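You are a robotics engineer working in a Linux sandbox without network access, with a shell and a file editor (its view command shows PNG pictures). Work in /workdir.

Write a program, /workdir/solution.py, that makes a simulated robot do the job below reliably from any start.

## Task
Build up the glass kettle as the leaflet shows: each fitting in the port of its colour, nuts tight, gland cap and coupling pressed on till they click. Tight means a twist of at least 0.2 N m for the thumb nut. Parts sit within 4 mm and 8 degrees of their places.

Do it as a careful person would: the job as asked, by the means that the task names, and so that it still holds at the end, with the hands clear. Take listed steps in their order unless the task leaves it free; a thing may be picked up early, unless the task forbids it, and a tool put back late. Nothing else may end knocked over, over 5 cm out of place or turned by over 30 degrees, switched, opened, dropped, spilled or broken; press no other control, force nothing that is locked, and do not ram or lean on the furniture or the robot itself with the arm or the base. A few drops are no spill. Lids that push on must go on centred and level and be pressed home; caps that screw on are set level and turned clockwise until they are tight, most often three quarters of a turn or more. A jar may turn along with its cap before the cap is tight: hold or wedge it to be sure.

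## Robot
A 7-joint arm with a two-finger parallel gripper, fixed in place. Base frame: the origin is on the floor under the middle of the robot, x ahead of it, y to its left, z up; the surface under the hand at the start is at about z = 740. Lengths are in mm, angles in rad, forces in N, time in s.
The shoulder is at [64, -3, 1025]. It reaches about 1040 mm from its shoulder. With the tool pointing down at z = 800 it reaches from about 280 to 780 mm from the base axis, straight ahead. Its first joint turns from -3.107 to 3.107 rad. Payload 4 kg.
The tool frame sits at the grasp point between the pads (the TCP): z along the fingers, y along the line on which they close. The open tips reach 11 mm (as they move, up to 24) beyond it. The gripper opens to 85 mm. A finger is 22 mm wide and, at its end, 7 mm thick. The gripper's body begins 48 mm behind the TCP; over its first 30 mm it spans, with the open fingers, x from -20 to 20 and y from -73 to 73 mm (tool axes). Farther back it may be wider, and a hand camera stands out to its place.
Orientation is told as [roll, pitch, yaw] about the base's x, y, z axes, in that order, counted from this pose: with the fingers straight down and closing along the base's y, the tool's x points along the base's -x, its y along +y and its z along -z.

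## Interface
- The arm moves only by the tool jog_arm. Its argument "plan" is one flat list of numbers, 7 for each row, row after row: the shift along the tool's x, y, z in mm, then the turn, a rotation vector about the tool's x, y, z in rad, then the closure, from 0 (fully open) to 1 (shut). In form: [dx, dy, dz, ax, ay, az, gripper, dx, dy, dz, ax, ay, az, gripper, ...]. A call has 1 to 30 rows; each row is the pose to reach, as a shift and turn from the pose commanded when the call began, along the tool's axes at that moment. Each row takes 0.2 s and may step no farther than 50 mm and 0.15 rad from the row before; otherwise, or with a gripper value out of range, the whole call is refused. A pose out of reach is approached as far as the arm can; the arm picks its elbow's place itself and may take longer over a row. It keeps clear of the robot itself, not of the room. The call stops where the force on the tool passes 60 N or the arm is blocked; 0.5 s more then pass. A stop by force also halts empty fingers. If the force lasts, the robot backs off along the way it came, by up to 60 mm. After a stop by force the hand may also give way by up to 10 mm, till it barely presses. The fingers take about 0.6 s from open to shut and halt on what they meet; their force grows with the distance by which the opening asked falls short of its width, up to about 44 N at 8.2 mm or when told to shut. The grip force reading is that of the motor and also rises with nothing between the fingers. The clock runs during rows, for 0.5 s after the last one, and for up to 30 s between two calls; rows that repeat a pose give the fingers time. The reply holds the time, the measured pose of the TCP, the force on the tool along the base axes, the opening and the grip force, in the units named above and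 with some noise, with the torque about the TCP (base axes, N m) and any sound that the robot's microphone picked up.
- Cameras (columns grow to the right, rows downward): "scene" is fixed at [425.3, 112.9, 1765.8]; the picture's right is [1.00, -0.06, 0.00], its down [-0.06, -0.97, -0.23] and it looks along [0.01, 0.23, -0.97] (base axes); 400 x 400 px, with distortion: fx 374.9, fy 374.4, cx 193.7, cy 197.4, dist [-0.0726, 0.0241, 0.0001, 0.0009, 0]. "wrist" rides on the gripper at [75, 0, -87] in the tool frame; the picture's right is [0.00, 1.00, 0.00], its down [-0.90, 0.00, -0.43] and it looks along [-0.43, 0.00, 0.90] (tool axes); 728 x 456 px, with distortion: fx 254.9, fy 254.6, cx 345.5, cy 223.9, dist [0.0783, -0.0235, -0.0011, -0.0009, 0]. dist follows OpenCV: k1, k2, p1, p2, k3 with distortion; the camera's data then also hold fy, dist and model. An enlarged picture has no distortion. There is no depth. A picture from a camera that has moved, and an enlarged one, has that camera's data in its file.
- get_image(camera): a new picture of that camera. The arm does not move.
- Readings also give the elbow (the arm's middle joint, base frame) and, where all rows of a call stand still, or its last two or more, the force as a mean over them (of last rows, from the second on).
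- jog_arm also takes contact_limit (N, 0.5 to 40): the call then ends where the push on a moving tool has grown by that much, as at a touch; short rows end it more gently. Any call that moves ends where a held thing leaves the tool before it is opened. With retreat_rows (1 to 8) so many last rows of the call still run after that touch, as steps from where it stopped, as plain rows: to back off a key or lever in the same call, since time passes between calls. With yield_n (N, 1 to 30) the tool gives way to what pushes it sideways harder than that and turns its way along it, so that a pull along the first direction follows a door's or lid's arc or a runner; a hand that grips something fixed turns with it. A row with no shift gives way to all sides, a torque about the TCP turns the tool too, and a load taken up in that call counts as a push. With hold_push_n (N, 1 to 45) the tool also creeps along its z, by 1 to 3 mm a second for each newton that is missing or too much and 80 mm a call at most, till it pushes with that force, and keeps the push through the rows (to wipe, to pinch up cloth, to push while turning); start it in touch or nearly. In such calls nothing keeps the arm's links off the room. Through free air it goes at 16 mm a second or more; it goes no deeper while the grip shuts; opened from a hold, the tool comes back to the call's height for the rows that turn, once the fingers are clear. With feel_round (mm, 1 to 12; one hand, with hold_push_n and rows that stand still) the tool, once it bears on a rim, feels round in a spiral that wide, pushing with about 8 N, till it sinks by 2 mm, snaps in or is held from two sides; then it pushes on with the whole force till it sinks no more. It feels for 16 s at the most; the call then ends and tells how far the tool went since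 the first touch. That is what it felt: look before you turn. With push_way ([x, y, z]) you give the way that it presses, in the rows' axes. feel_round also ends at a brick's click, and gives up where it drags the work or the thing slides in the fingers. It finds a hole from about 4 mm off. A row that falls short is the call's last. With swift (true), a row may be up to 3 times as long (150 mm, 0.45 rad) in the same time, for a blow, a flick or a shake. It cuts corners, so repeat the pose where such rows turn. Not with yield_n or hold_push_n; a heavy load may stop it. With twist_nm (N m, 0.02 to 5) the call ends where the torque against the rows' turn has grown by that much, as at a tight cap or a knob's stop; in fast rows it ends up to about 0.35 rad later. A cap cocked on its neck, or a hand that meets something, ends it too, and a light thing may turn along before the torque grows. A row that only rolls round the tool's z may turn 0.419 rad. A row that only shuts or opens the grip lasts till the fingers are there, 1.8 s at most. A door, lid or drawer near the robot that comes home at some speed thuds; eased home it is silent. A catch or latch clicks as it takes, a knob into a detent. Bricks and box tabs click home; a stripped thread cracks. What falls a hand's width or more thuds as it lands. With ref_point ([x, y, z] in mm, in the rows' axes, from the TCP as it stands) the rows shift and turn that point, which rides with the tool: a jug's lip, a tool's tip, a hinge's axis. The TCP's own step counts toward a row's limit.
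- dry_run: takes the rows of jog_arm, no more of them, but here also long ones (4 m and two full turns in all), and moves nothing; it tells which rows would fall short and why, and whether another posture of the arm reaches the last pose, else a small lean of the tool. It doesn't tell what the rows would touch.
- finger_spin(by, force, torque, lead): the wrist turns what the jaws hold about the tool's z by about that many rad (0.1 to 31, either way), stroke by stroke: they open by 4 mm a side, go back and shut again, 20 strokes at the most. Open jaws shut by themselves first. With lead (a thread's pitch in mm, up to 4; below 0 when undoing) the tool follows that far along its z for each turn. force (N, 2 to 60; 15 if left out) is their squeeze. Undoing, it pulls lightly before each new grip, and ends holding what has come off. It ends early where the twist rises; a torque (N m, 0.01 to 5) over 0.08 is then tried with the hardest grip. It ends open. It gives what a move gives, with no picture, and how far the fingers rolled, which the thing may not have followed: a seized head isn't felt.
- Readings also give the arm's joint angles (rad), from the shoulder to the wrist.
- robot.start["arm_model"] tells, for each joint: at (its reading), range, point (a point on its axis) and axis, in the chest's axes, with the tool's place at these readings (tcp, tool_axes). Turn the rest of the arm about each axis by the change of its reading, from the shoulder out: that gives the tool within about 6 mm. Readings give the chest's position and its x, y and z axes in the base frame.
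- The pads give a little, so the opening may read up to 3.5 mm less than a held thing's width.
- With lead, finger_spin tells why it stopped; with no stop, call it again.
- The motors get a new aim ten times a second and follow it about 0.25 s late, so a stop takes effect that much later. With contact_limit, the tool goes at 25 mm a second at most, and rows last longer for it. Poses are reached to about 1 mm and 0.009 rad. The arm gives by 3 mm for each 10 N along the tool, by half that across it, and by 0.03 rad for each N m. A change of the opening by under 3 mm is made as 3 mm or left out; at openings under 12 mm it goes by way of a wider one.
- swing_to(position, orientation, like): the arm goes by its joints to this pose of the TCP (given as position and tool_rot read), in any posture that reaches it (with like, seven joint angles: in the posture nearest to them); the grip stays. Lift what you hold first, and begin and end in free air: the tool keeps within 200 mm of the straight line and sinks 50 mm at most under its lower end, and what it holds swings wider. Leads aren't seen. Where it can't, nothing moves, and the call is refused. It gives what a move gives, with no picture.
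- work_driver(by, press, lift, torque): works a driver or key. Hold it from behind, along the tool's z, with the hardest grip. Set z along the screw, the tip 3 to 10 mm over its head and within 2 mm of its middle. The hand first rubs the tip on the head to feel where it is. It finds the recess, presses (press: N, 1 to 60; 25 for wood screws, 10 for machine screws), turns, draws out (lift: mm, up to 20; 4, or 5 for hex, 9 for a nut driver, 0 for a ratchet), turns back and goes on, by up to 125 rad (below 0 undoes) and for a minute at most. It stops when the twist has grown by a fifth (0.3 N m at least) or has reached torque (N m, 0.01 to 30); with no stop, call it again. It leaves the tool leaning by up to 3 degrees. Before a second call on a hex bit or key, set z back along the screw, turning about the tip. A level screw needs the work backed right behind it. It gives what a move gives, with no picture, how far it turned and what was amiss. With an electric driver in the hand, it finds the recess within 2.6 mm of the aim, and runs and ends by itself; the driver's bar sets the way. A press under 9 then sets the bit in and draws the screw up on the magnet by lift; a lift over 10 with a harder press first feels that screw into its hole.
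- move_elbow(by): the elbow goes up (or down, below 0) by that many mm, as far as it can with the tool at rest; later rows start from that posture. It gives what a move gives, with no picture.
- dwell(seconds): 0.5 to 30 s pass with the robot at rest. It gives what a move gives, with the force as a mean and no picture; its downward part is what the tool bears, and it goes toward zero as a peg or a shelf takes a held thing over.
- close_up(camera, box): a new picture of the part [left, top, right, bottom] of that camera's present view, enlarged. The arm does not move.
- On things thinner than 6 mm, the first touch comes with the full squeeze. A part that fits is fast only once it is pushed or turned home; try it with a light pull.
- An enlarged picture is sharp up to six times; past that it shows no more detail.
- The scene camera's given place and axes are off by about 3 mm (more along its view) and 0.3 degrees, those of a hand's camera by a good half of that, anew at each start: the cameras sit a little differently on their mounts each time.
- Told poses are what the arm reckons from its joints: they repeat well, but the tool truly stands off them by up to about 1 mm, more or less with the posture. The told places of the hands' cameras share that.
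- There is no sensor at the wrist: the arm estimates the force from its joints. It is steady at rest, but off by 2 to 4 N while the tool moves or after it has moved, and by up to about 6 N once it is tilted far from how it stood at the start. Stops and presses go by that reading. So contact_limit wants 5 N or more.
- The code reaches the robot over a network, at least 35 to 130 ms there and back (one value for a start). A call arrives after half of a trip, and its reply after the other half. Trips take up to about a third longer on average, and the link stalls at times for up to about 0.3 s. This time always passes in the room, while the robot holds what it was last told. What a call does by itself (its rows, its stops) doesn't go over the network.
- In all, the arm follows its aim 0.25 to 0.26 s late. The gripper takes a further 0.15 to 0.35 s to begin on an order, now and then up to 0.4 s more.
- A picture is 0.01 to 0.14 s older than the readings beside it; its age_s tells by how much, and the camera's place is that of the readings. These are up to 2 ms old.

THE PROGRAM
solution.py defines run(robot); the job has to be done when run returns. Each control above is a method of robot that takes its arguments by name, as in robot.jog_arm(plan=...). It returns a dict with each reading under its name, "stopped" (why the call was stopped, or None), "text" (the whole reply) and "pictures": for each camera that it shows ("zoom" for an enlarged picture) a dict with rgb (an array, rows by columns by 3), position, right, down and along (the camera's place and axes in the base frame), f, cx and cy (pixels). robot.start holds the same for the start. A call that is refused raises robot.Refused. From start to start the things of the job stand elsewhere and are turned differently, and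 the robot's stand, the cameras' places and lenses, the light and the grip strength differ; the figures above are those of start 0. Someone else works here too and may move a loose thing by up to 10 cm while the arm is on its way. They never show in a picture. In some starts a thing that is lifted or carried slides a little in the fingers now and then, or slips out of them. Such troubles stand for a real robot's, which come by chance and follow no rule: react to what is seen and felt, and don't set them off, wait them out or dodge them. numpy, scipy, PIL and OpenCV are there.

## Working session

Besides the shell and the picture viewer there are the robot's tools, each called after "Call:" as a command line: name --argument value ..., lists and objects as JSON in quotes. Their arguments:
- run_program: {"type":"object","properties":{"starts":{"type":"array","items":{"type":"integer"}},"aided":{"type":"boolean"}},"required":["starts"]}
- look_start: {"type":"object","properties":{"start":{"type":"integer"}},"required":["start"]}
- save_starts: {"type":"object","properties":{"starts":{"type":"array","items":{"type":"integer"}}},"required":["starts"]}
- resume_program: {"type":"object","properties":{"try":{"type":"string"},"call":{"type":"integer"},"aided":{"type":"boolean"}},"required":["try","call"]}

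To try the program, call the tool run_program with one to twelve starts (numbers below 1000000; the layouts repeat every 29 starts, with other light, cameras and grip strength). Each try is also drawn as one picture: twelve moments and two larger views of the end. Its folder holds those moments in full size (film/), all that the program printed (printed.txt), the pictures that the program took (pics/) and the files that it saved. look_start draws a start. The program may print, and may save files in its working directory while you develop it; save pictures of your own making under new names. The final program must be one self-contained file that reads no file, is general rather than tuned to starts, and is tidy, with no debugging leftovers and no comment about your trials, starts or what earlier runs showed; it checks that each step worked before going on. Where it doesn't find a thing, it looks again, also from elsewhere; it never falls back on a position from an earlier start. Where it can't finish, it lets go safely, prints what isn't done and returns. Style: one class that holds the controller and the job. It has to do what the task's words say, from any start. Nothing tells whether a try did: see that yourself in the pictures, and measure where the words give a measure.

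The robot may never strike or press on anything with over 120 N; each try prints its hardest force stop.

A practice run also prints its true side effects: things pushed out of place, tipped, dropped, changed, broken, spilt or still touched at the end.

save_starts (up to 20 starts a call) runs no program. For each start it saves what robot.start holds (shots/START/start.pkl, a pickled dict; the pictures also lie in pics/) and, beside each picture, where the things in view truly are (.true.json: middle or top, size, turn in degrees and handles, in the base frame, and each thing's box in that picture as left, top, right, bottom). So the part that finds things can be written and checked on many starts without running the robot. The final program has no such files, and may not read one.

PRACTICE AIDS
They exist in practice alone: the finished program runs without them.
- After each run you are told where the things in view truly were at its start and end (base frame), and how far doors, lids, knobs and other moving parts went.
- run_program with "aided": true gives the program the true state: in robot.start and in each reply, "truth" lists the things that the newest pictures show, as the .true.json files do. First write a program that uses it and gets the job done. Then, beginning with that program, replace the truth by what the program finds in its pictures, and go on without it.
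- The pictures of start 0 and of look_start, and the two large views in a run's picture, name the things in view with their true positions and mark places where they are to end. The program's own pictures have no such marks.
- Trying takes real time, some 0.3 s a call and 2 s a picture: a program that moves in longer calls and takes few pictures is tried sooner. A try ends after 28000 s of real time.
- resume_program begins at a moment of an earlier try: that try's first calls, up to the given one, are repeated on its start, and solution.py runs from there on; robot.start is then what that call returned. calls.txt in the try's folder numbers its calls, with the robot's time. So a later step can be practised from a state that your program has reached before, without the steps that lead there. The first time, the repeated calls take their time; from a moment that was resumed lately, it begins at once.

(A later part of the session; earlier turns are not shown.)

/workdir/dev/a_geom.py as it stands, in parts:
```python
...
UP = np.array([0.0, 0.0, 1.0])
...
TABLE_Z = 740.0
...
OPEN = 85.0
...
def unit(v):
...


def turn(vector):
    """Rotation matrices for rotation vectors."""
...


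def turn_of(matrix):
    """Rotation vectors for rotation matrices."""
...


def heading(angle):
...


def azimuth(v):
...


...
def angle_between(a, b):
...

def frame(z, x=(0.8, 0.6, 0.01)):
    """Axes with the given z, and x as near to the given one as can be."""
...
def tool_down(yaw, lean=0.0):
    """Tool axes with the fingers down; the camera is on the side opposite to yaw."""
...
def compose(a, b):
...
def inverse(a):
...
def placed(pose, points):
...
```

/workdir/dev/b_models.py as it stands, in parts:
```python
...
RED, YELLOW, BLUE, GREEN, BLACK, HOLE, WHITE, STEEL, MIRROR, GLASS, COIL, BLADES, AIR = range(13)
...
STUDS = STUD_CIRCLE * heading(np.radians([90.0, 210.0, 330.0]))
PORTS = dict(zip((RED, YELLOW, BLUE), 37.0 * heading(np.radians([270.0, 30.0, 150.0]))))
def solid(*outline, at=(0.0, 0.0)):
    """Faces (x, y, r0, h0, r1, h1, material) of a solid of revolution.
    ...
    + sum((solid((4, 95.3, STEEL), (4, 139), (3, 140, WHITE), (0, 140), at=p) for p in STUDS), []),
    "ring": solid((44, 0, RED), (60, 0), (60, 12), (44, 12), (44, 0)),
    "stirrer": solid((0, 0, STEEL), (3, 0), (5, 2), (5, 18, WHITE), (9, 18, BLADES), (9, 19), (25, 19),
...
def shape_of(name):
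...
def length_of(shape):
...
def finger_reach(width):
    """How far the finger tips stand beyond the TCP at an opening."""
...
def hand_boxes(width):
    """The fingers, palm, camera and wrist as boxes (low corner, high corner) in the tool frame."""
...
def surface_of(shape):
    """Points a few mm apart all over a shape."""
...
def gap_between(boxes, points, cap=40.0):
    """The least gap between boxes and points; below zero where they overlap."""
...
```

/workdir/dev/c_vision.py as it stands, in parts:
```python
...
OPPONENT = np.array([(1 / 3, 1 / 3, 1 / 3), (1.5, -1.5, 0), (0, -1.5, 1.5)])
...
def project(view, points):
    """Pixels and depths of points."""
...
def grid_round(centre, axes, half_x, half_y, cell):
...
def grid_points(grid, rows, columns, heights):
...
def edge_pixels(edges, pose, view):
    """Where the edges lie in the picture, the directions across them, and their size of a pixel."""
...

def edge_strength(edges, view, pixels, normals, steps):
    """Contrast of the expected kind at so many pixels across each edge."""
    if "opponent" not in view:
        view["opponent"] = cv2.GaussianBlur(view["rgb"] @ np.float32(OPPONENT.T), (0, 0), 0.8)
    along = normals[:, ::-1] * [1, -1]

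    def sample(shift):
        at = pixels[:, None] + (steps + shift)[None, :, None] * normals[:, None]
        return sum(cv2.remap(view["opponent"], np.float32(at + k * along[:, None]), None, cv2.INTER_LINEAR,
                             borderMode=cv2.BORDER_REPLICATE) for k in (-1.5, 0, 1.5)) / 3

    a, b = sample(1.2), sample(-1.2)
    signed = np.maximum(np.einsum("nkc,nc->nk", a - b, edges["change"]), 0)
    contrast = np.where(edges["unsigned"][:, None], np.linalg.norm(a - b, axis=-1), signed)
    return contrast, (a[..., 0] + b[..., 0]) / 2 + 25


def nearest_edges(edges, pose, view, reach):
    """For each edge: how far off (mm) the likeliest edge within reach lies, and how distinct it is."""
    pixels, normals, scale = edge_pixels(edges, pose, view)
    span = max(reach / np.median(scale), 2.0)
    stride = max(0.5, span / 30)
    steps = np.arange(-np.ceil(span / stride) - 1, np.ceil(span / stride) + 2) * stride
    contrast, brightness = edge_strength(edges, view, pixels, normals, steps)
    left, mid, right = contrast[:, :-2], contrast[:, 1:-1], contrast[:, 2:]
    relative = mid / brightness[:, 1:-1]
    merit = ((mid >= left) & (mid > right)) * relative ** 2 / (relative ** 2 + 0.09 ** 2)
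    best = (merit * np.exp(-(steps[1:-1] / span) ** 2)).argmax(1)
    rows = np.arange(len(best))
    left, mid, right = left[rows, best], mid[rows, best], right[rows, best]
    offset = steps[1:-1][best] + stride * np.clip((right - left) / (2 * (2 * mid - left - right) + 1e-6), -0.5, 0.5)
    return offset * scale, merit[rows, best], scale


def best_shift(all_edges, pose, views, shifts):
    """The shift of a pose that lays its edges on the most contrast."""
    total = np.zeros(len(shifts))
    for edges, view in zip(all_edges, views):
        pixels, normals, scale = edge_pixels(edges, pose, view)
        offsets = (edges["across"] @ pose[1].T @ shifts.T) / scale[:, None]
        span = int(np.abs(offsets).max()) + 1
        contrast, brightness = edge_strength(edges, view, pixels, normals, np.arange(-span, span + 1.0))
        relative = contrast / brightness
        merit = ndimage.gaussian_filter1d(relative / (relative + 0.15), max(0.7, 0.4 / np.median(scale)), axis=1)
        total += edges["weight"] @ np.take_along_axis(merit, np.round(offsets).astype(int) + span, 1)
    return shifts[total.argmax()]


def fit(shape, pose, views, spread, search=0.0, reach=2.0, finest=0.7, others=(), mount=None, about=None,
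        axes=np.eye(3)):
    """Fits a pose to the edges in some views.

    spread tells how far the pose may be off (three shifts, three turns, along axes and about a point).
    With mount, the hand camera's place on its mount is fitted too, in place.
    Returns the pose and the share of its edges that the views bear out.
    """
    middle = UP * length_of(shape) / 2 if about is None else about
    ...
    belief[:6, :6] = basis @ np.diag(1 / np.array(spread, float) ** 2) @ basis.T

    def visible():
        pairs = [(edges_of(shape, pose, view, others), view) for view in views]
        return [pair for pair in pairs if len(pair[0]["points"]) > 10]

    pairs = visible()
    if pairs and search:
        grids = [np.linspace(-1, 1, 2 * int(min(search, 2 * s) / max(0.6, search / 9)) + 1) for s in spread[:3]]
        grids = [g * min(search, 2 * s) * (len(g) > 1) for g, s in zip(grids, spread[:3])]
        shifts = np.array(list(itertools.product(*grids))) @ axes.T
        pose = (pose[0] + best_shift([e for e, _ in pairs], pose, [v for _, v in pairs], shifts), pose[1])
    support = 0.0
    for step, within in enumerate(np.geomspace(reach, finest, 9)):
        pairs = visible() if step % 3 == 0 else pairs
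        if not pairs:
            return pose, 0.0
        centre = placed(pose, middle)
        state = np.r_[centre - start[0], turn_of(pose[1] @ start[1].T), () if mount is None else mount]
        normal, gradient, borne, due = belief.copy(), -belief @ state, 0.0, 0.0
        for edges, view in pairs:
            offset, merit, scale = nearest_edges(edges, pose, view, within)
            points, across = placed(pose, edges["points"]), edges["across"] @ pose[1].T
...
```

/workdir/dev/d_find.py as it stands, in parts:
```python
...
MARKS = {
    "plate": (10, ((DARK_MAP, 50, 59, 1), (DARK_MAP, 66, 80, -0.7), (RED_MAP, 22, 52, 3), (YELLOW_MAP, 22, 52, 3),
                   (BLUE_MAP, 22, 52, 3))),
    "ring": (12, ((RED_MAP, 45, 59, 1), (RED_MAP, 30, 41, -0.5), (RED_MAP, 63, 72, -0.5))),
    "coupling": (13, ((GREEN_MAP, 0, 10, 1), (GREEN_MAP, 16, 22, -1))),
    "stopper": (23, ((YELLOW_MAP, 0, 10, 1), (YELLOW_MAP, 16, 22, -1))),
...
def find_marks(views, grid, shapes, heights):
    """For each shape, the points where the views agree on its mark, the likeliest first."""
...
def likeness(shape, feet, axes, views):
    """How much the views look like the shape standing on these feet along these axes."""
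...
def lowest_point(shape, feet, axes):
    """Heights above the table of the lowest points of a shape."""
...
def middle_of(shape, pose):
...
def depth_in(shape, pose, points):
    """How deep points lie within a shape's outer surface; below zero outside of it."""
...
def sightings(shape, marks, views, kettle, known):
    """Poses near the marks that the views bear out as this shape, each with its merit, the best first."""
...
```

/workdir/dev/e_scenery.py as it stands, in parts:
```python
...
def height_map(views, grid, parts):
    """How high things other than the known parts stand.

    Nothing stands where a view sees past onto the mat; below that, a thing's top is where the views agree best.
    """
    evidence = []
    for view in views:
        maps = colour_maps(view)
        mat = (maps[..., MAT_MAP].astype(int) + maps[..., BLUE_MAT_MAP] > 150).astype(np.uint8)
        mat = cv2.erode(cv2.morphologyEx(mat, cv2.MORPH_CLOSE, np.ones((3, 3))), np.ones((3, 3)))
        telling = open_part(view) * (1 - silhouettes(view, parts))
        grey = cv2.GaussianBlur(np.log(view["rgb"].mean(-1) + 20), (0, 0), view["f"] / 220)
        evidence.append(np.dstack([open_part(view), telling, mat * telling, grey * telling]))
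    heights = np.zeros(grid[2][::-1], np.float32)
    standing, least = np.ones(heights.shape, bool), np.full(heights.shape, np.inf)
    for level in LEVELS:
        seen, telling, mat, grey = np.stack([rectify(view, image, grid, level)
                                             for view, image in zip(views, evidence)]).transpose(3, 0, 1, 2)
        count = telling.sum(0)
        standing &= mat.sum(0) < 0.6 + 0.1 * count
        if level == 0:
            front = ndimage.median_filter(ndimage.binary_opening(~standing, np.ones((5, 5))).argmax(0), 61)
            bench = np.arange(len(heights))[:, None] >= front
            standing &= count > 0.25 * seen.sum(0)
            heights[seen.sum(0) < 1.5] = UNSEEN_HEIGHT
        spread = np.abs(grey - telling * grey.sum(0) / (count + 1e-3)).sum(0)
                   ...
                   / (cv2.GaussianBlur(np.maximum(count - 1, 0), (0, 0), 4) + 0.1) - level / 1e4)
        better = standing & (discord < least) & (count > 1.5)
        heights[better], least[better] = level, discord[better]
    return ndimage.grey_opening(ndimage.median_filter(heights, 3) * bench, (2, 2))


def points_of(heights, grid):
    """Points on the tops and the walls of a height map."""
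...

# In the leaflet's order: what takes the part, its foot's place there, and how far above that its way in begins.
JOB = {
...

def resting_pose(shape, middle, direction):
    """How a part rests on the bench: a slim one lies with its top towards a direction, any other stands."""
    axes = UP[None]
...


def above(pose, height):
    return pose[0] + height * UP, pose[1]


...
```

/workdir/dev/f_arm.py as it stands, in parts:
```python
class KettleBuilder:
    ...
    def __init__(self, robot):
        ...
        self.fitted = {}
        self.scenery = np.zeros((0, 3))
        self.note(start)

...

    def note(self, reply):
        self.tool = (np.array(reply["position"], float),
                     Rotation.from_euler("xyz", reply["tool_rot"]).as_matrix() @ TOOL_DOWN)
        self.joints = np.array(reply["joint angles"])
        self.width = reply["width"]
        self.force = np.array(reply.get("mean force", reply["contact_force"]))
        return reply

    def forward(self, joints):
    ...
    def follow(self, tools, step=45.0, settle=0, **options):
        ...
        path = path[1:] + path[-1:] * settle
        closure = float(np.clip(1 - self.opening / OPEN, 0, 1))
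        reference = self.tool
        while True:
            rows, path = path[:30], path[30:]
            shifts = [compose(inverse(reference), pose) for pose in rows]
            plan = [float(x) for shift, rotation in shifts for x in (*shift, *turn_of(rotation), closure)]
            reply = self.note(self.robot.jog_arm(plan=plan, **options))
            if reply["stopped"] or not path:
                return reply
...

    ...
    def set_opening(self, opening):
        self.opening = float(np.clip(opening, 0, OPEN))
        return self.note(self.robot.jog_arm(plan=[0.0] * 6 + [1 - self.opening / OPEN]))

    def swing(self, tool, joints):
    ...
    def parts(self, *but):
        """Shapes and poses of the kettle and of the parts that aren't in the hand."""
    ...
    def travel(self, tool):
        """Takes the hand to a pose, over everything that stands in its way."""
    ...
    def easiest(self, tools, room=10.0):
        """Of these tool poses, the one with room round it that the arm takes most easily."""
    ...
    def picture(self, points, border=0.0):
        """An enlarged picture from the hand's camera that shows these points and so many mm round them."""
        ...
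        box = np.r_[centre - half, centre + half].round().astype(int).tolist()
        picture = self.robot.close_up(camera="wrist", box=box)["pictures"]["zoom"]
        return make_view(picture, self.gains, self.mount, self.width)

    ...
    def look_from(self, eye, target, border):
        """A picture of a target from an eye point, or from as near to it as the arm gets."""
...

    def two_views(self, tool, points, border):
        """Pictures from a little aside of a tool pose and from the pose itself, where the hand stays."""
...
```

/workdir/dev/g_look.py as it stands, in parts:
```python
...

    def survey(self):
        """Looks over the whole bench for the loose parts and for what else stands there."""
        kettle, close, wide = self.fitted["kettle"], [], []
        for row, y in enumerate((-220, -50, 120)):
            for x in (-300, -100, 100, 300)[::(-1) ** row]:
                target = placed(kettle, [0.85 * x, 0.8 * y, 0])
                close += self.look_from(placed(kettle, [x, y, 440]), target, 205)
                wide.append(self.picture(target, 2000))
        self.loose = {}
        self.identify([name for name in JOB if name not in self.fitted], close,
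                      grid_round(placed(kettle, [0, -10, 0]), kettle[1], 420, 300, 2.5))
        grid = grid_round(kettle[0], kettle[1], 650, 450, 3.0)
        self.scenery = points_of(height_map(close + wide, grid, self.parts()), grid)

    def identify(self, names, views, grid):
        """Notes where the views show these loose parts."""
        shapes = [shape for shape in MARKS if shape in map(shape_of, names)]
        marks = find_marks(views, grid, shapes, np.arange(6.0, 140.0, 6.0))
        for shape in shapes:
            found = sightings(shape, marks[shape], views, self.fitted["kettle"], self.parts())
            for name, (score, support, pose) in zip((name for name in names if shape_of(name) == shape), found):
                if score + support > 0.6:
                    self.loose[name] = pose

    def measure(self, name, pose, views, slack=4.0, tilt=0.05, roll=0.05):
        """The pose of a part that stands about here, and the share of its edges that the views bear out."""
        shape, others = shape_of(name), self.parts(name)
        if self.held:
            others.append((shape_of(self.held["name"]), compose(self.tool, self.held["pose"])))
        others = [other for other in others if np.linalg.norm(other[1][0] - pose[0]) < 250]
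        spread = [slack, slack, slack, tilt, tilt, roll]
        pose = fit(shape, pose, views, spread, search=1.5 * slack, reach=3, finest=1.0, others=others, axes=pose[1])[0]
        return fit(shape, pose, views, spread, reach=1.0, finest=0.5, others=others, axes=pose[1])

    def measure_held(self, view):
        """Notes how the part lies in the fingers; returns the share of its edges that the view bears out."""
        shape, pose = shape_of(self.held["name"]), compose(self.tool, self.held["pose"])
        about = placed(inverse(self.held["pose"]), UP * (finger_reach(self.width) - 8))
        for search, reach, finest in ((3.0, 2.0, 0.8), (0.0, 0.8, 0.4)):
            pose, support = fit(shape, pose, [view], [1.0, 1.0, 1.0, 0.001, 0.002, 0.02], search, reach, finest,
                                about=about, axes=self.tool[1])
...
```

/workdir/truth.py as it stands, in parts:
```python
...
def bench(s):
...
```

View /workdir/pics/m.png

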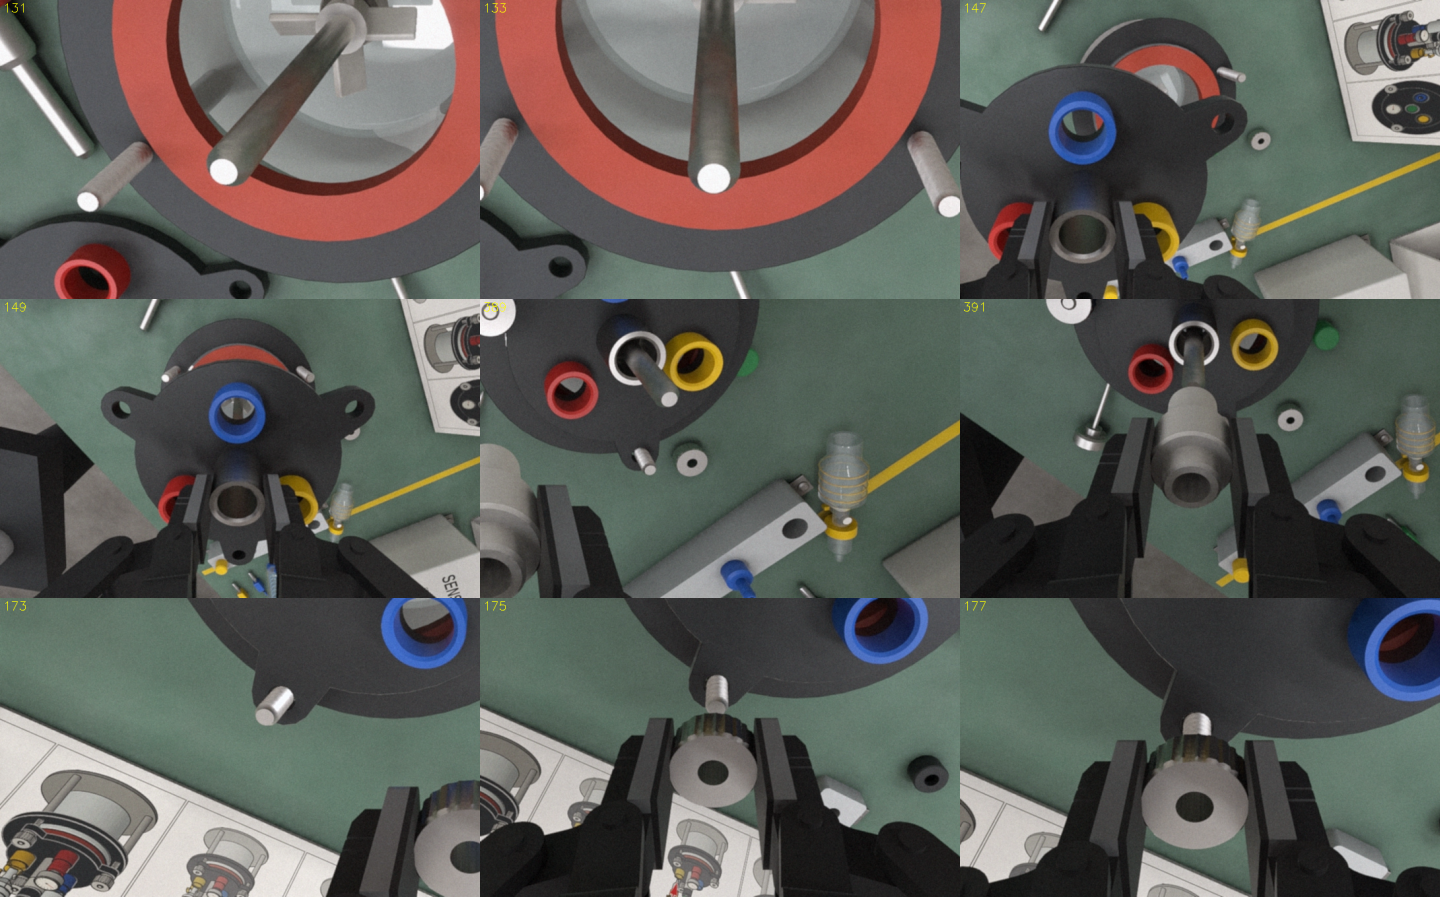

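```bash
cd /workdir; cp -r dev dev_ctx2; python3 - <<'E'
import re
def sub(f,a,b,n=1):
    s=open(f).read(); assert s.count(a)>=1,(f,a); open(f,'w').write(s.replace(a,b) if n==0 else s.replace(a,b,n))
# shapes
sub('dev/b_models.py','''    "ring": solid(''','''    "stud": solid((4, 0, STEEL), (4, 17), (3, 18, WHITE), (0, 18)),
    "shaft": solid((5, 0, STEEL), (5, 13), (3, 15, WHITE), (0, 15)),
    "ring": solid(''')
s=open('dev/e_scenery.py').read()
a=s.index('# In the leaflet'); b=s.index('def resting_pose')
s=s[:a]+'''# In the leaflet's order: what takes the part, its foot's place there, how far above that its way in begins,
# and how far above that it comes to rest until it is screwed or pressed home.
JOB = {
    "ring": ("kettle", (0, 0, 100), 8, 0),
    "stirrer": ("kettle", (0, 0, 26), 15, 0),
    "plate": ("kettle", (0, 0, 112), 94, 0),
    "nut 1": ("kettle", STUDS[0] + 122 * UP, 18, 7.5),
    "nut 2": ("kettle", STUDS[1] + 122 * UP, 18, 7.5),
    "nut 3": ("kettle", STUDS[2] + 122 * UP, 18, 7.5),
    "gland": ("plate", (0, 0, 22.5), 71.5, 0),
    "cap": ("gland", (0, 0, 37), 34.5, 7),
    "coupling": ("stirrer", (0, 0, 165), 15, 7.5),
    "pocket": ("plate", PORTS[RED] - 42 * UP, 68, 0),
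    "thermometer": ("pocket", (0, 0, 12), 72, 0),
    "funnel": ("plate", PORTS[YELLOW] - 8 * UP, 34, 0),
    "stopper": ("funnel", (0, 0, 115), 14, 0),
    "condenser": ("plate", PORTS[BLUE] + 4 * UP, 22, 0),
    "nozzle": ("condenser", (0, 0, 112), 14, 0),
}
NUTS = ("nut 1", "nut 2", "nut 3")
SNAPPING = ("cap", "coupling")
SLIM = ("stirrer", "pocket", "thermometer", "funnel", "condenser")
SHAFT_FOOT = 165.0
THREAD_PITCH = 1.25

# Sections that the pads may take: lowest and highest point, radius, and the drawback of holding there.
SECTIONS = {
    "ring": ((2, 12, 8, 0),), "stirrer": ((140, 178, 5, 0), (110, 150, 5, 0), (80, 120, 5, 0), (50, 90, 5, 0.2)),
    "plate": ((26, 44, 13.4, 0),), "nut": ((2, 17, 12.7, 0),), "gland": ((21, 37, 13, 0),), "cap": ((0, 13, 13, 0),),
    "coupling": ((3, 22, 11, 0),), "pocket": ((68, 84, 12, 0), (49, 65, 9, 0.6)),
    "thermometer": ((78, 90, 17, 0), (25, 60, 2.5, 0.6)), "funnel": ((72, 103, 17, 0.1), (111, 129, 12, 0)),
    "stopper": ((14, 28, 11, 0),), "condenser": ((107, 126, 12, 0), (52, 78, 16, 0.6)), "nozzle": ((14, 27, 11, 0),),
}


def on_pads(points, width):
    """Which points in the tool frame lie safely between the pads."""
    behind_tip = finger_reach(width) - points[:, 2]
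    return (np.abs(points[:, 0]) <= 11) & (behind_tip >= 2.5) & (behind_tip <= 38)


@lru_cache(maxsize=None)
def grips_of(shape):
    """Ways to hold a shape, each with its drawback, the tool's pose on it, the width and the tool's lean to it."""
    grips = []
    leans = np.radians((0, 15, 30, 45, 60, 75, 90, 135) if shape in SLIM else (0, 15, 30, 45, 135))
    for (low, high, radius, flaw), lean, side in itertools.product(SECTIONS[shape], leans, (1, -1)):
        width, tip = 2 * radius, finger_reach(2 * radius) * UP
        axis = np.array([-side * np.sin(lean), 0, -np.cos(lean)])
        outward = np.array([side * np.cos(lean), 0, -np.sin(lean)])
        if lean > (0.3 if shape in SLIM else 0.6):
            corner, feet = tip - [11 * np.sign(outward[0]), 0, 0], []
            for bite in (6, 8, 10, 14, 20):
                line = corner + bite * outward + np.arange(-40, 40)[:, None] * axis
                middle = line[on_pads(line, width)].mean(0)
                feet += [(middle - ((low + high) / 2 + rise) * axis, 3 / bite - 0.15) for rise in (0, 3.5)]
        else:
            feet = [(tip + np.sin(lean) * (10 * outward - 11 * axis) - (low + rise) * axis, 0.0)
                    for rise in (2.5, 5, 8) if lean or side > 0]
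        for foot, shallow in feet:
            touch = on_pads(foot + np.arange(low, high)[:, None] * axis, width).sum()
            part = (foot + [0, 52 * (shape == "ring"), 0], frame(axis, outward))
            if touch >= 5 and (shape == "ring" or gap_between(hand_boxes(width + 1), placed(part, surface_of(shape))) > 0):
                drawback = flaw + shallow + 5 / min(touch, 18) + (0.4 if shape in SLIM else 1.0) * lean + 0.3 * (side < 0)
                grips.append({"drawback": drawback, "tool": inverse(part), "width": width, "lean": lean})
    return grips


'''+s[b:]
a=s.index('def resting_pose'); b=s.index('def above')
s=s[:a]+'''def resting_pose(shape, middle, direction, lying):
    """How a part rests on the bench, either standing or lying with its top towards a direction."""
    axes = unit(heading(direction) + np.linspace(-0.3, 0.3, 61)[:, None] * UP) if lying else UP[None]
    feet = np.r_[middle[:2], TABLE_Z] - axes * length_of(shape) / 2
    lowest = lowest_point(shape, feet, axes)
    return feet[lowest.argmax()] - lowest.max() * UP, frame(axes[lowest.argmax()], UP + heading(direction) / 9)


def standing(pose):
    """The pose set exactly upright."""
    return pose[0], frame(UP, pose[1][:, 0])


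def tilt_of(pose):
    return angle_between(pose[1][:, 2], UP)


'''+s[b:]
s=s.replace('''    Nothing stands where a view sees past onto the mat; below that, a thing's top is where the views agree best.
''','''    Nothing stands where a view sees past onto the mat; below that, a thing's top is where the views agree best.
    Returns the heights and where the mat lies bare.
''')
s=s.replace('''            standing &= count > 0.25 * seen.sum(0)
''','''            bare = ~standing & bench
            standing &= count > 0.25 * seen.sum(0)
''').replace("return ndimage.grey_opening(ndimage.median_filter(heights, 3) * bench, (2, 2))","return ndimage.grey_opening(ndimage.median_filter(heights, 3) * bench, (2, 2)), bare")
s=s.replace("standing, least = np.ones(heights.shape, bool)","covered, least = np.ones(heights.shape, bool)").replace("standing &=","covered &=").replace("~standing","~covered").replace("better = standing &","better = covered &")
open('dev/e_scenery.py','w').write(s)
E
python3 - <<'E'
exec(open('/workdir/dev/dbg.py').read())
for s in SECTIONS:
    g=grips_of(s); b=sorted(g,key=lambda x:x['drawback'])
    print(s,len(g),[(round(np.degrees(x['lean'])),round(x['drawback'],2),x['tool'][0].round(0).tolist()) for x in b[:4]], sorted({round(np.degrees(x['lean'])) for x in g}))
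E
python3 dev/t4.py 0 2 3 4 8 9 13 17 19 21 22 27 > /tmp/t4.txt 2>&1 &
```

```text
ring 41 [(0, np.float64(1.0), [0.0, 52.0, 29.0]), (45, np.float64(1.29), [5.0, 52.0, 12.0]), (45, np.float64(1.29), [5.0, 52.0, 16.0]), (45, np.float64(1.35), [11.0, 52.0, 15.0])] [0, 45, 135]
stirrer 457 [(0, np.float64(0.28), [0.0, 0.0, 167.0]), (0, np.float64(0.28), [0.0, 0.0, 169.0]), (0, np.float64(0.28), [0.0, 0.0, 172.0]), (0, np.float64(0.28), [0.0, 0.0, 137.0])] [0, 15, 30, 45, 60, 75, 90, 135]
plate 21 [(0, np.float64(0.38), [0.0, 0.0, 52.0]), (0, np.float64(0.5), [0.0, 0.0, 55.0]), (0, np.float64(0.71), [0.0, 0.0, 58.0]), (15, np.float64(0.76), [4.0, 0.0, 55.0])] [0, 15, 30, 45]
nut 48 [(0, np.float64(0.5), [0.0, 0.0, 29.0]), (0, np.float64(0.71), [0.0, 0.0, 31.0]), (15, np.float64(0.98), [4.0, 0.0, 31.0]), (45, np.float64(1.12), [5.0, 0.0, 14.0])] [0, 15, 30, 45, 135]
gland 51 [(0, np.float64(0.45), [0.0, 0.0, 48.0]), (0, np.float64(0.62), [0.0, 0.0, 50.0]), (15, np.float64(0.89), [4.0, 0.0, 50.0]), (0, np.float64(1.0), [0.0, 0.0, 53.0])] [0, 15, 30, 45, 135]
cap 46 [(0, np.float64(0.62), [0.0, 0.0, 27.0]), (0, np.float64(1.0), [0.0, 0.0, 29.0]), (45, np.float64(1.17), [5.0, 0.0, 11.0]), (45, np.float64(1.17), [5.0, 0.0, 15.0])] [0, 15, 30, 45, 135]
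coupling 55 [(0, np.float64(0.36), [0.0, 0.0, 30.0]), (0, np.float64(0.45), [0.0, 0.0, 32.0]), (0, np.float64(0.62), [0.0, 0.0, 35.0]), (15, np.float64(0.72), [4.0, 0.0, 32.0])] [0, 15, 30, 45, 135]
pocket 139 [(0, np.float64(0.45), [0.0, 0.0, 95.0]), (30, np.float64(0.52), [2.0, 0.0, 79.0]), (30, np.float64(0.52), [2.0, 0.0, 83.0]), (30, np.float64(0.59), [8.0, 0.0, 82.0])] [0, 15, 30, 45, 60, 75, 90, 135]
thermometer 213 [(30, np.float64(0.63), [1.0, 0.0, 87.0]), (30, np.float64(0.63), [1.0, 0.0, 90.0]), (30, np.float64(0.69), [7.0, 0.0, 89.0]), (30, np.float64(0.69), [7.0, 0.0, 93.0])] [0, 30, 45, 60, 75, 90, 135]
funnel 202 [(0, np.float64(0.38), [0.0, 0.0, 98.0]), (0, np.float64(0.38), [0.0, 0.0, 100.0]), (0, np.float64(0.38), [0.0, 0.0, 103.0]), (0, np.float64(0.38), [0.0, 0.0, 138.0])] [0, 15, 30, 45, 60, 75, 90, 135]
stopper 46 [(0, np.float64(0.56), [0.0, 0.0, 41.0]), (0, np.float64(0.83), [0.0, 0.0, 43.0]), (15, np.float64(1.1), [4.0, 0.0, 43.0]), (45, np.float64(1.14), [5.0, 0.0, 26.0])] [0, 15, 30, 45, 135]
condenser 186 [(0, np.float64(0.36), [0.0, 0.0, 134.0]), (0, np.float64(0.45), [0.0, 0.0, 136.0]), (15, np.float64(0.56), [4.0, 0.0, 136.0]), (0, np.float64(0.62), [0.0, 0.0, 139.0])] [0, 15, 30, 45, 60, 75, 90, 135]
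nozzle 46 [(0, np.float64(0.62), [0.0, 0.0, 41.0]), (0, np.float64(1.0), [0.0, 0.0, 43.0]), (45, np.float64(1.17), [5.0, 0.0, 25.0]), (45, np.float64(1.17), [5.0, 0.0, 29.0])] [0, 15, 30, 45, 135]
```

```bash
cd /workdir; python3 - <<'E'
def sub(f,a,b,n=1):
    s=open(f).read(); assert s.count(a)>=1,(f,a); open(f,'w').write(s.replace(a,b) if n==0 else s.replace(a,b,n))
sub('dev/e_scenery.py','''        if lean > (0.3 if shape in SLIM else 0.6):
            corner, feet = tip - [11 * np.sign(outward[0]), 0, 0], []
            for bite in (6, 8, 10, 14, 20):
                line = corner + bite * outward + np.arange(-40, 40)[:, None] * axis
                middle = line[on_pads(line, width)].mean(0)
                feet += [(middle - ((low + high) / 2 + rise) * axis, 3 / bite - 0.15) for rise in (0, 3.5)]
        else:
            feet = [(tip + np.sin(lean) * (10 * outward - 11 * axis) - (low + rise) * axis, 0.0)
                    for rise in (2.5, 5, 8) if lean or side > 0]
''','''        feet = [(tip + np.sin(lean) * (10 * outward - 11 * axis) - (low + rise) * axis, 0.0)
                for rise in (0, 2.5, 5) if lean < 0.8 and (lean or side > 0)]
        for bite in (6, 8, 10, 14, 20) if lean > (0.3 if shape in SLIM else 0.6) else ():
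            line = tip - [11 * np.sign(outward[0]), 0, 0] + bite * outward + np.arange(-40, 40)[:, None] * axis
            middle = line[on_pads(line, width)].mean(0)
            feet += [(middle - ((low + high) / 2 + rise) * axis, 3 / bite - 0.15) for rise in (0, 3.5)]
''')
# ---- arm
f='dev/f_arm.py'
sub(f,'''        self.scenery = np.zeros((0, 3))
''','''        self.missed = []
        self.scenery = np.zeros((0, 3))
        self.bare_spots = np.zeros((0, 3))
''')
sub(f,'''    def note(self, reply):
''','''    def note(self, reply):
        """Takes in the readings of a reply; raises LookupError if the held part is gone."""
''')
sub(f,'''        self.force = np.array(reply.get("mean force", reply["contact_force"]))
        return reply
''','''        if self.held and ("left the tool" in (reply["stopped"] or "") or self.width < self.held["width"] - 4.5):
            name, self.held = self.held["name"], None
            self.missed.append((name, self.tool[0]))
            raise LookupError(f"the {name} slipped out of the fingers")
        return reply

    def jog(self, rows, **options):
        """Runs rows of shifts and turns; raises LookupError if the hand runs into something unawares."""
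        closure = float(np.clip(1 - self.opening / OPEN, 0, 1))
        reply = self.note(self.robot.jog_arm(plan=[float(x) for row in rows for x in (*row, closure)], **options))
        if not options and reply["stopped"] and np.any(rows):
            if "force" in reply["stopped"] or "blocked" in reply["stopped"]:
                raise LookupError("the hand ran into something")
        return reply
''')
sub(f,'''        closure = float(np.clip(1 - self.opening / OPEN, 0, 1))
        reference = self.tool
''','''        reference = self.tool
''')
sub(f,'''            plan = [float(x) for shift, rotation in shifts for x in (*shift, *turn_of(rotation), closure)]
            reply = self.note(self.robot.jog_arm(plan=plan, **options))
''','''            reply = self.jog([(*shift, *turn_of(rotation)) for shift, rotation in shifts], **options)
''')
sub(f,'''        return self.note(self.robot.jog_arm(plan=[0.0] * 6 + [1 - self.opening / OPEN]))
''','''        return self.jog(np.zeros((1, 6)))

    def roll(self, angle, advance=0.0, **options):
        """Turns the hand about its own axis, clockwise as seen from the wrist, and moves it along that axis."""
        shares = np.linspace(0, 1, int(abs(angle) / 0.4) + 2)[1:]
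        return self.jog(np.outer(shares, (0, 0, advance, 0, 0, angle)), **options)
''')
sub(f,'''        picture = self.robot.close_up(camera="wrist", box=box)["pictures"]["zoom"]
''','''        picture = self.note(self.robot.close_up(camera="wrist", box=box))["pictures"]["zoom"]
''')
E
cat /tmp/t4.txt
```

```text
0 25s plate .62+.74(1,0)|.62+.21; ring .62+.88(1,1)|.62+.08; coupl .91+.85(0,0)|.66+.42; stopp .93+.83(1,0)|.65+.37; nozzl .75+.77(2,0)|.62+.38; nut .94+.88(0,0),.92+.86(1,0),.90+.88(1,0)|.58+.52; funne .61+.65(1,0)|.26+.21; pocke .86+.68(2,3)|.31+.29; conde .55+.62(4,0)|.31+.25; stirr .72+.59(3,2)|.57+.39; therm .83+.65(1,2)|.81+.39; cap .88+.60(1,0)|.74+.51; gland .42+.61(0,0)|.38+.47
```

```bash
cd /workdir; python3 - <<'E'
s=open('dev/c_vision.py').read()
a=s.index('def edge_strength'); b=s.index('def nearest_edges')
s=s[:a]+'''def edge_strength(edges, view, pixels, normals, blur=0.8):
    """Contrast of the expected kind, and the brightness, at a row of pixels for each edge."""
    if "opponent" not in view:
        view["opponent"] = cv2.GaussianBlur(view["rgb"] @ np.float32(OPPONENT.T), (0, 0), 0.8)
    image = cv2.GaussianBlur(view["opponent"], (0, 0), blur) if blur > 0.8 else view["opponent"]
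    across, along = 1.5 * blur * normals[:, None], normals[:, None, ::-1] * [1, -1]
    a, b = (sum(cv2.remap(image, np.float32(pixels + side * across + k * along), None, cv2.INTER_LINEAR,
                          borderMode=cv2.BORDER_REPLICATE) for k in (-1.5, 0, 1.5)) / 3 for side in (1, -1))
    signed = np.maximum(np.einsum("nkc,nc->nk", a - b, edges["change"]), 0)
    contrast = np.where(edges["unsigned"][:, None], np.linalg.norm(a - b, axis=-1), signed)
    return contrast, (a[..., 0] + b[..., 0]) / 2 + 25


'''+s[b:]
s=s.replace("contrast, brightness = edge_strength(edges, view, pixels, normals, steps)","contrast, brightness = edge_strength(edges, view, pixels[:, None] + steps[:, None] * normals[:, None], normals)")
a=s.index('def best_shift'); b=s.index('def fit(')
s=s[:a]+'''def best_shift(pairs, pose, shifts, step):
    """Of shifts that lie a step apart, the one that lays a pose's edges on the most contrast in their views."""
    total = 0
    for edges, view in pairs:
        pixels, normals, scale = edge_pixels(edges, pose, view)
        centre, stride = placed(pose, edges["points"].mean(0)), max(step / np.median(scale), 1.0)
        moves = np.round((project(view, centre + shifts)[0] - project(view, centre)[0]) / stride)
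        moves, index = np.unique(moves, axis=0, return_inverse=True)
        contrast, brightness = edge_strength(edges, view, pixels[:, None] + stride * moves, normals, max(0.6 * stride, 0.8))
        total = total + (edges["weight"] @ (contrast / (contrast + 0.15 * brightness)))[index.ravel()]
    return shifts[total.argmax()]


'''+s[b:]
a=s.index("        grids = [np.linspace"); b=s.index("    support = 0.0")
s=s[:a]+'''        step = max(0.6, search / (9 if min(spread[:3]) > 1 else 18))
        counts = [int(min(search, 2 * s) / step) for s in spread[:3]]
        shifts = step * np.array(list(itertools.product(*(range(-n, n + 1) for n in counts)))) @ axes.T
        pose = (pose[0] + best_shift(pairs, pose, shifts, step), pose[1])
'''+s[b:]
s=s.replace("for step, within in enumerate(np.geomspace(reach, finest, 9)):\n        pairs = visible() if step % 3 == 0 else pairs","for k, within in enumerate(np.geomspace(reach, finest, 9)):\n        pairs = visible() if k % 3 == 0 else pairs")
open('dev/c_vision.py','w').write(s)

s=open('dev/f_arm.py').read()
a=s.index('    def two_views')
s=s[:a]+'''    def step_aside(self, tool):
        """Takes the hand to a little above and aside of a pose, for a second line of sight."""
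        sideways = azimuth(tool[1][:, 1])
        for height in (40, 90, 140):
            for angles in ((0, np.pi), (np.pi / 2, -np.pi / 2, 0.8, -0.8, 2.3, -2.3)):
                aside = self.easiest([(tool[0] + height * UP + 70 * heading(sideways + a), tool[1]) for a in angles], 20)
                if aside:
                    return self.travel(aside)

    def two_views(self, tool, points, border):
        """Pictures from a little aside of a tool pose and from the pose itself, where the hand stays."""
        views = [self.picture(points, border)] if self.step_aside(tool) else []
        self.travel(tool)
        return views + [self.picture(points, border)]

    def look_down_on(self, points, border):
        """Two pictures of something on the kettle, with the hand upright and clear of all that is fitted."""
        top = max(placed(pose, UP * length_of(shape_of(name)))[2] for name, pose in self.fitted.items())
        middle = points.mean(0)
        over = np.r_[middle[:2], max(top + 50, points[:, 2].max() + 85)]
        return self.two_views((over, tool_down(azimuth(over - self.base) + np.pi)), points, border)

'''
open('dev/f_arm.py','w').write(s)

s=open('dev/g_look.py').read()
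a=s.index('    def survey')
s=s[:a]+'''    def survey(self):
        """Looks over the whole bench for the loose parts and for what else stands there."""
        kettle, close, wide = self.fitted["kettle"], [], []
        for row, y in enumerate((-220, -50, 120)):
            for x in (-300, -100, 100, 300)[::(-1) ** row]:
                target = placed(kettle, [0.85 * x, 0.8 * y, 0])
                close += self.look_from(placed(kettle, [x, y, 440]), target, 205)
                wide.append(self.picture(target, 2000))
        self.loose = {}
        self.identify(close, grid_round(placed(kettle, [0, -10, 0]), kettle[1], 420, 300, 2.5))
        grid = grid_round(kettle[0], kettle[1], 650, 450, 3.0)
        heights, bare = height_map(close + wide, grid, self.parts())
        self.scenery = points_of(heights, grid)
        rows, columns = np.nonzero(ndimage.binary_erosion(bare, iterations=8)[::8, ::8])
        self.bare_spots = grid_points(grid, 8 * rows, 8 * columns, 0 * rows)

    def identify(self, views, grid):
        """Notes where the views show the parts that are unaccounted for."""
        names = [name for name in JOB if name not in self.fitted and name not in self.loose]
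        shapes = [shape for shape in MARKS if shape in map(shape_of, names)]
        marks = find_marks(views, grid, shapes, np.arange(6.0, 140.0, 6.0))
        for shape in shapes:
            misses = np.array([point for name, point in self.missed if shape_of(name) == shape]).reshape(-1, 3)
            found = [(score + support - 0.15 * (np.linalg.norm(misses - middle_of(shape, pose), axis=1) < 15).sum(), pose)
                     for score, support, pose in sightings(shape, marks[shape], views, self.fitted["kettle"], self.parts())]
            found.sort(key=lambda entry: -entry[0])
            for name, (merit, pose) in zip((name for name in names if shape_of(name) == shape), found):
                if merit > LEAST_MERIT[shape]:
                    self.loose[name] = pose
                    self.scenery = self.scenery[depth_in(shape, pose, self.scenery) < -12]

    def look_for(self, name):
        """Looks for a part round where it was last missed, and failing that all over the bench."""
        places = [point for missed, point in self.missed if missed == name]
        if places:
            centre, views = np.r_[places[-1][:2], TABLE_Z], []
            for angle in azimuth(centre - self.base) + np.pi / 4 * np.array([1, 3, 5, 7]) + 0.4 * len(places):
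                views += self.look_from(centre + 110 * heading(angle) + 400 * UP, centre, 190)
            self.identify(views, grid_round(centre, np.eye(3), 190, 190, 2.5))
        if name not in self.loose:
            self.survey()
        if name not in self.loose:
            raise LookupError(f"the {name} isn't to be found")

    def measure(self, name, pose, views, slack=4.0, sink=None, tilt=0.0005, roll=0.002, within=None):
        """The pose of a part that stands about here, and the share of its edges that the views bear out.

        The part may be off by slack across its axis and by sink along it; within names what it is a piece of.
        """
        shape, others = shape_of(name), self.parts(name, within)
        if self.held:
            others.append((shape_of(self.held["name"]), compose(self.tool, self.held["pose"])))
        others = [other for other in others if np.linalg.norm(other[1][0] - pose[0]) < 250]
        spread = [slack, slack, sink or slack, tilt, tilt, roll]
        pose = fit(shape, pose, views, spread, search=1.5 * slack, reach=2.5, finest=1.0, others=others, axes=pose[1])[0]
        return fit(shape, pose, views, spread, reach=1.0, finest=0.5, others=others, axes=pose[1])

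    def measure_loose(self, name, views):
        """Measures a loose part closely; raises LookupError if the views don't show it where it was."""
        shape, pose = shape_of(name), self.loose[name]
        if tilt_of(pose) < 0.1 and shape != "ring":
            pose, support = self.measure(name, standing(pose), views, slack=5.0, roll=0.05)
        else:
            pose, support = self.measure(name, pose, views, slack=5.0, tilt=0.05)
        if support < 0.3 or support + likeness(shape, pose[0][None], pose[1][None, :, 2], views)[0] < 0.65:
            self.miss(name)
            raise LookupError(f"the {name} isn't where it was")
        sunk = min(lowest_point(shape, pose[0], pose[1][:, 2]) + 1.0, 0.0)
        sight = views[-1]["eye"] - middle_of(shape, pose)
        self.loose[name] = (pose[0] - sunk * sight / sight[2], pose[1])

    def miss(self, name):
        self.missed.append((name, middle_of(shape_of(name), self.loose.pop(name))))

    def measure_shaft(self, views, slack, sink=0.05):
        """Notes how the stirrer leans, from the top of its shaft; returns the top's pose and its support."""
        stirrer = self.fitted["stirrer"]
        top, support = self.measure("shaft", (placed(stirrer, SHAFT_FOOT * UP), stirrer[1]), views, slack, sink,
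                                    within="stirrer")
        if support > 0.35:
            self.fitted["stirrer"] = (stirrer[0], frame(top[0] - stirrer[0]))
        return top, support

    def measure_held(self):
        """Notes how the part lies in the fingers, from a new picture, which it returns."""
        shape, pose = shape_of(self.held["name"]), compose(self.tool, self.held["pose"])
        points = placed(pose, surface_of(shape))
        view = self.picture(np.vstack([points, pose[0] - 35 * UP]), 25)
        pose, pads = compose(self.tool, self.held["pose"]), placed(self.tool, UP * (finger_reach(self.width) - 8))
        about, closing = placed(inverse(pose), pads), self.tool[1][:, 1]

        def fit_from(start, spread, depth_axis):
            for search, reach, finest in ((2.5, 1.5, 0.8), (0.0, 0.8, 0.4)):
                start, support = fit(shape, start, [view], spread, search, reach, finest, about=about,
                                     axes=frame(depth_axis, closing))
            return start, support

        swing = 0.01 if shape in SLIM + ("ring", "plate") else 0.001
        sight = np.cross(closing, np.cross(middle_of(shape, pose) - view["eye"], closing))
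        best, support = fit_from(pose, [0.3, 1.2, 0.03, swing, 0.001, 0.001], sight)
        if support < 0.3 or np.linalg.norm(placed(best, about) - pads) > 1.8:
            down = unit(np.cross(closing, np.cross(-UP, closing)))
            tries = []
            for drop, angle in itertools.product((0, 4, 8, 12, 17), (0, 0.1, -0.1, 0.22, -0.22, 0.36, -0.36)):
                axes = turn(angle * closing) @ pose[1]
                tries.append(fit_from((pads + drop * down - axes @ about, axes),
                                      [0.3, 1.5 if shape in SLIM else 0.05, 2.0, 0.03, 0.001, 0.001], down))
            slid, slid_support = max(tries, key=lambda result: result[1])
            if slid_support > support + 0.03:
                best, support = slid, slid_support
        if support < 0.2:
            raise LookupError(f"the {self.held['name']} lies askew in the fingers")
        self.held["pose"] = compose(inverse(self.tool), best)
        return view

'''
open('dev/g_look.py','w').write(s)
E
cat /tmp/t4.txt
```

```text
0 25s plate .62+.74(1,0)|.62+.21; ring .62+.88(1,1)|.62+.08; coupl .91+.85(0,0)|.66+.42; stopp .93+.83(1,0)|.65+.37; nozzl .75+.77(2,0)|.62+.38; nut .94+.88(0,0),.92+.86(1,0),.90+.88(1,0)|.58+.52; funne .61+.65(1,0)|.26+.21; pocke .86+.68(2,3)|.31+.29; conde .55+.62(4,0)|.31+.25; stirr .72+.59(3,2)|.57+.39; therm .83+.65(1,2)|.81+.39; cap .88+.60(1,0)|.74+.51; gland .42+.61(0,0)|.38+.47
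2 23s plate .62+.71(2,0)|.62+.21; ring .62+.87(1,1)|.62+.12; coupl 1.00+.84(1,0)|.77+.31; stopp .93+.80(1,0)|.77+.41; nozzl .76+.72(1,0)|.60+.34; nut .88+.85(1,0),.83+.71(1,0),.62+.51(1,0)|.61+.50; funne .60+.52(1,1)|.34+.11; pocke .85+.67(2,0)|.39+.27; conde .51+.48(3,0)|.34+.25; !!stirr .43+.25(80,90)|.55+.23; therm .81+.53(1,1)|.81+.38; cap .86+.55(2,0)|.61+.40; gland .47+.59(1,0)|.47+.27
3 24s plate .62+.75(1,0)|.62+.20; ring .62+.85(1,1)|.62+.10; coupl 1.01+.69(0,1)|.82+.35; stopp .93+.82(0,0)|.77+.39; nozzl .73+.69(1,0)|.59+.28; nut .96+.82(1,0),.87+.81(1,0),.91+.72(1,0)|.62+.48; funne .72+.58(1,1)|.42+.15; pocke .85+.66(2,1)|.34+.49; conde .59+.60(3,0)|.32+.22; stirr .66+.45(4,1)|.60+.28; therm .73+.58(2,2)|.89+.30; cap .94+.48(1,0)|.73+.41; gland .47+.54(1,0)|.57+.22
4 24s plate .62+.79(1,0)|.62+.21; ring .62+.87(1,0)|.62+.08; coupl 1.03+.83(1,0)|.86+.36; stopp .95+.86(1,0)|.73+.48; nozzl .77+.79(1,0)|.57+.33; nut .95+.90(1,0),.98+.84(1,0),.95+.87(2,0)|.65+.49; funne .70+.72(2,1)|.45+.52; pocke .84+.69(3,1)|.41+.32; conde .53+.58(2,2)|.37+.25; stirr .57+.45(3,1)|.57+.41; therm .78+.68(1,3)|.86+.35; !!cap .78+.43(5,85)|.67+.47; gland .51+.68(1,0)|.56+.34
```

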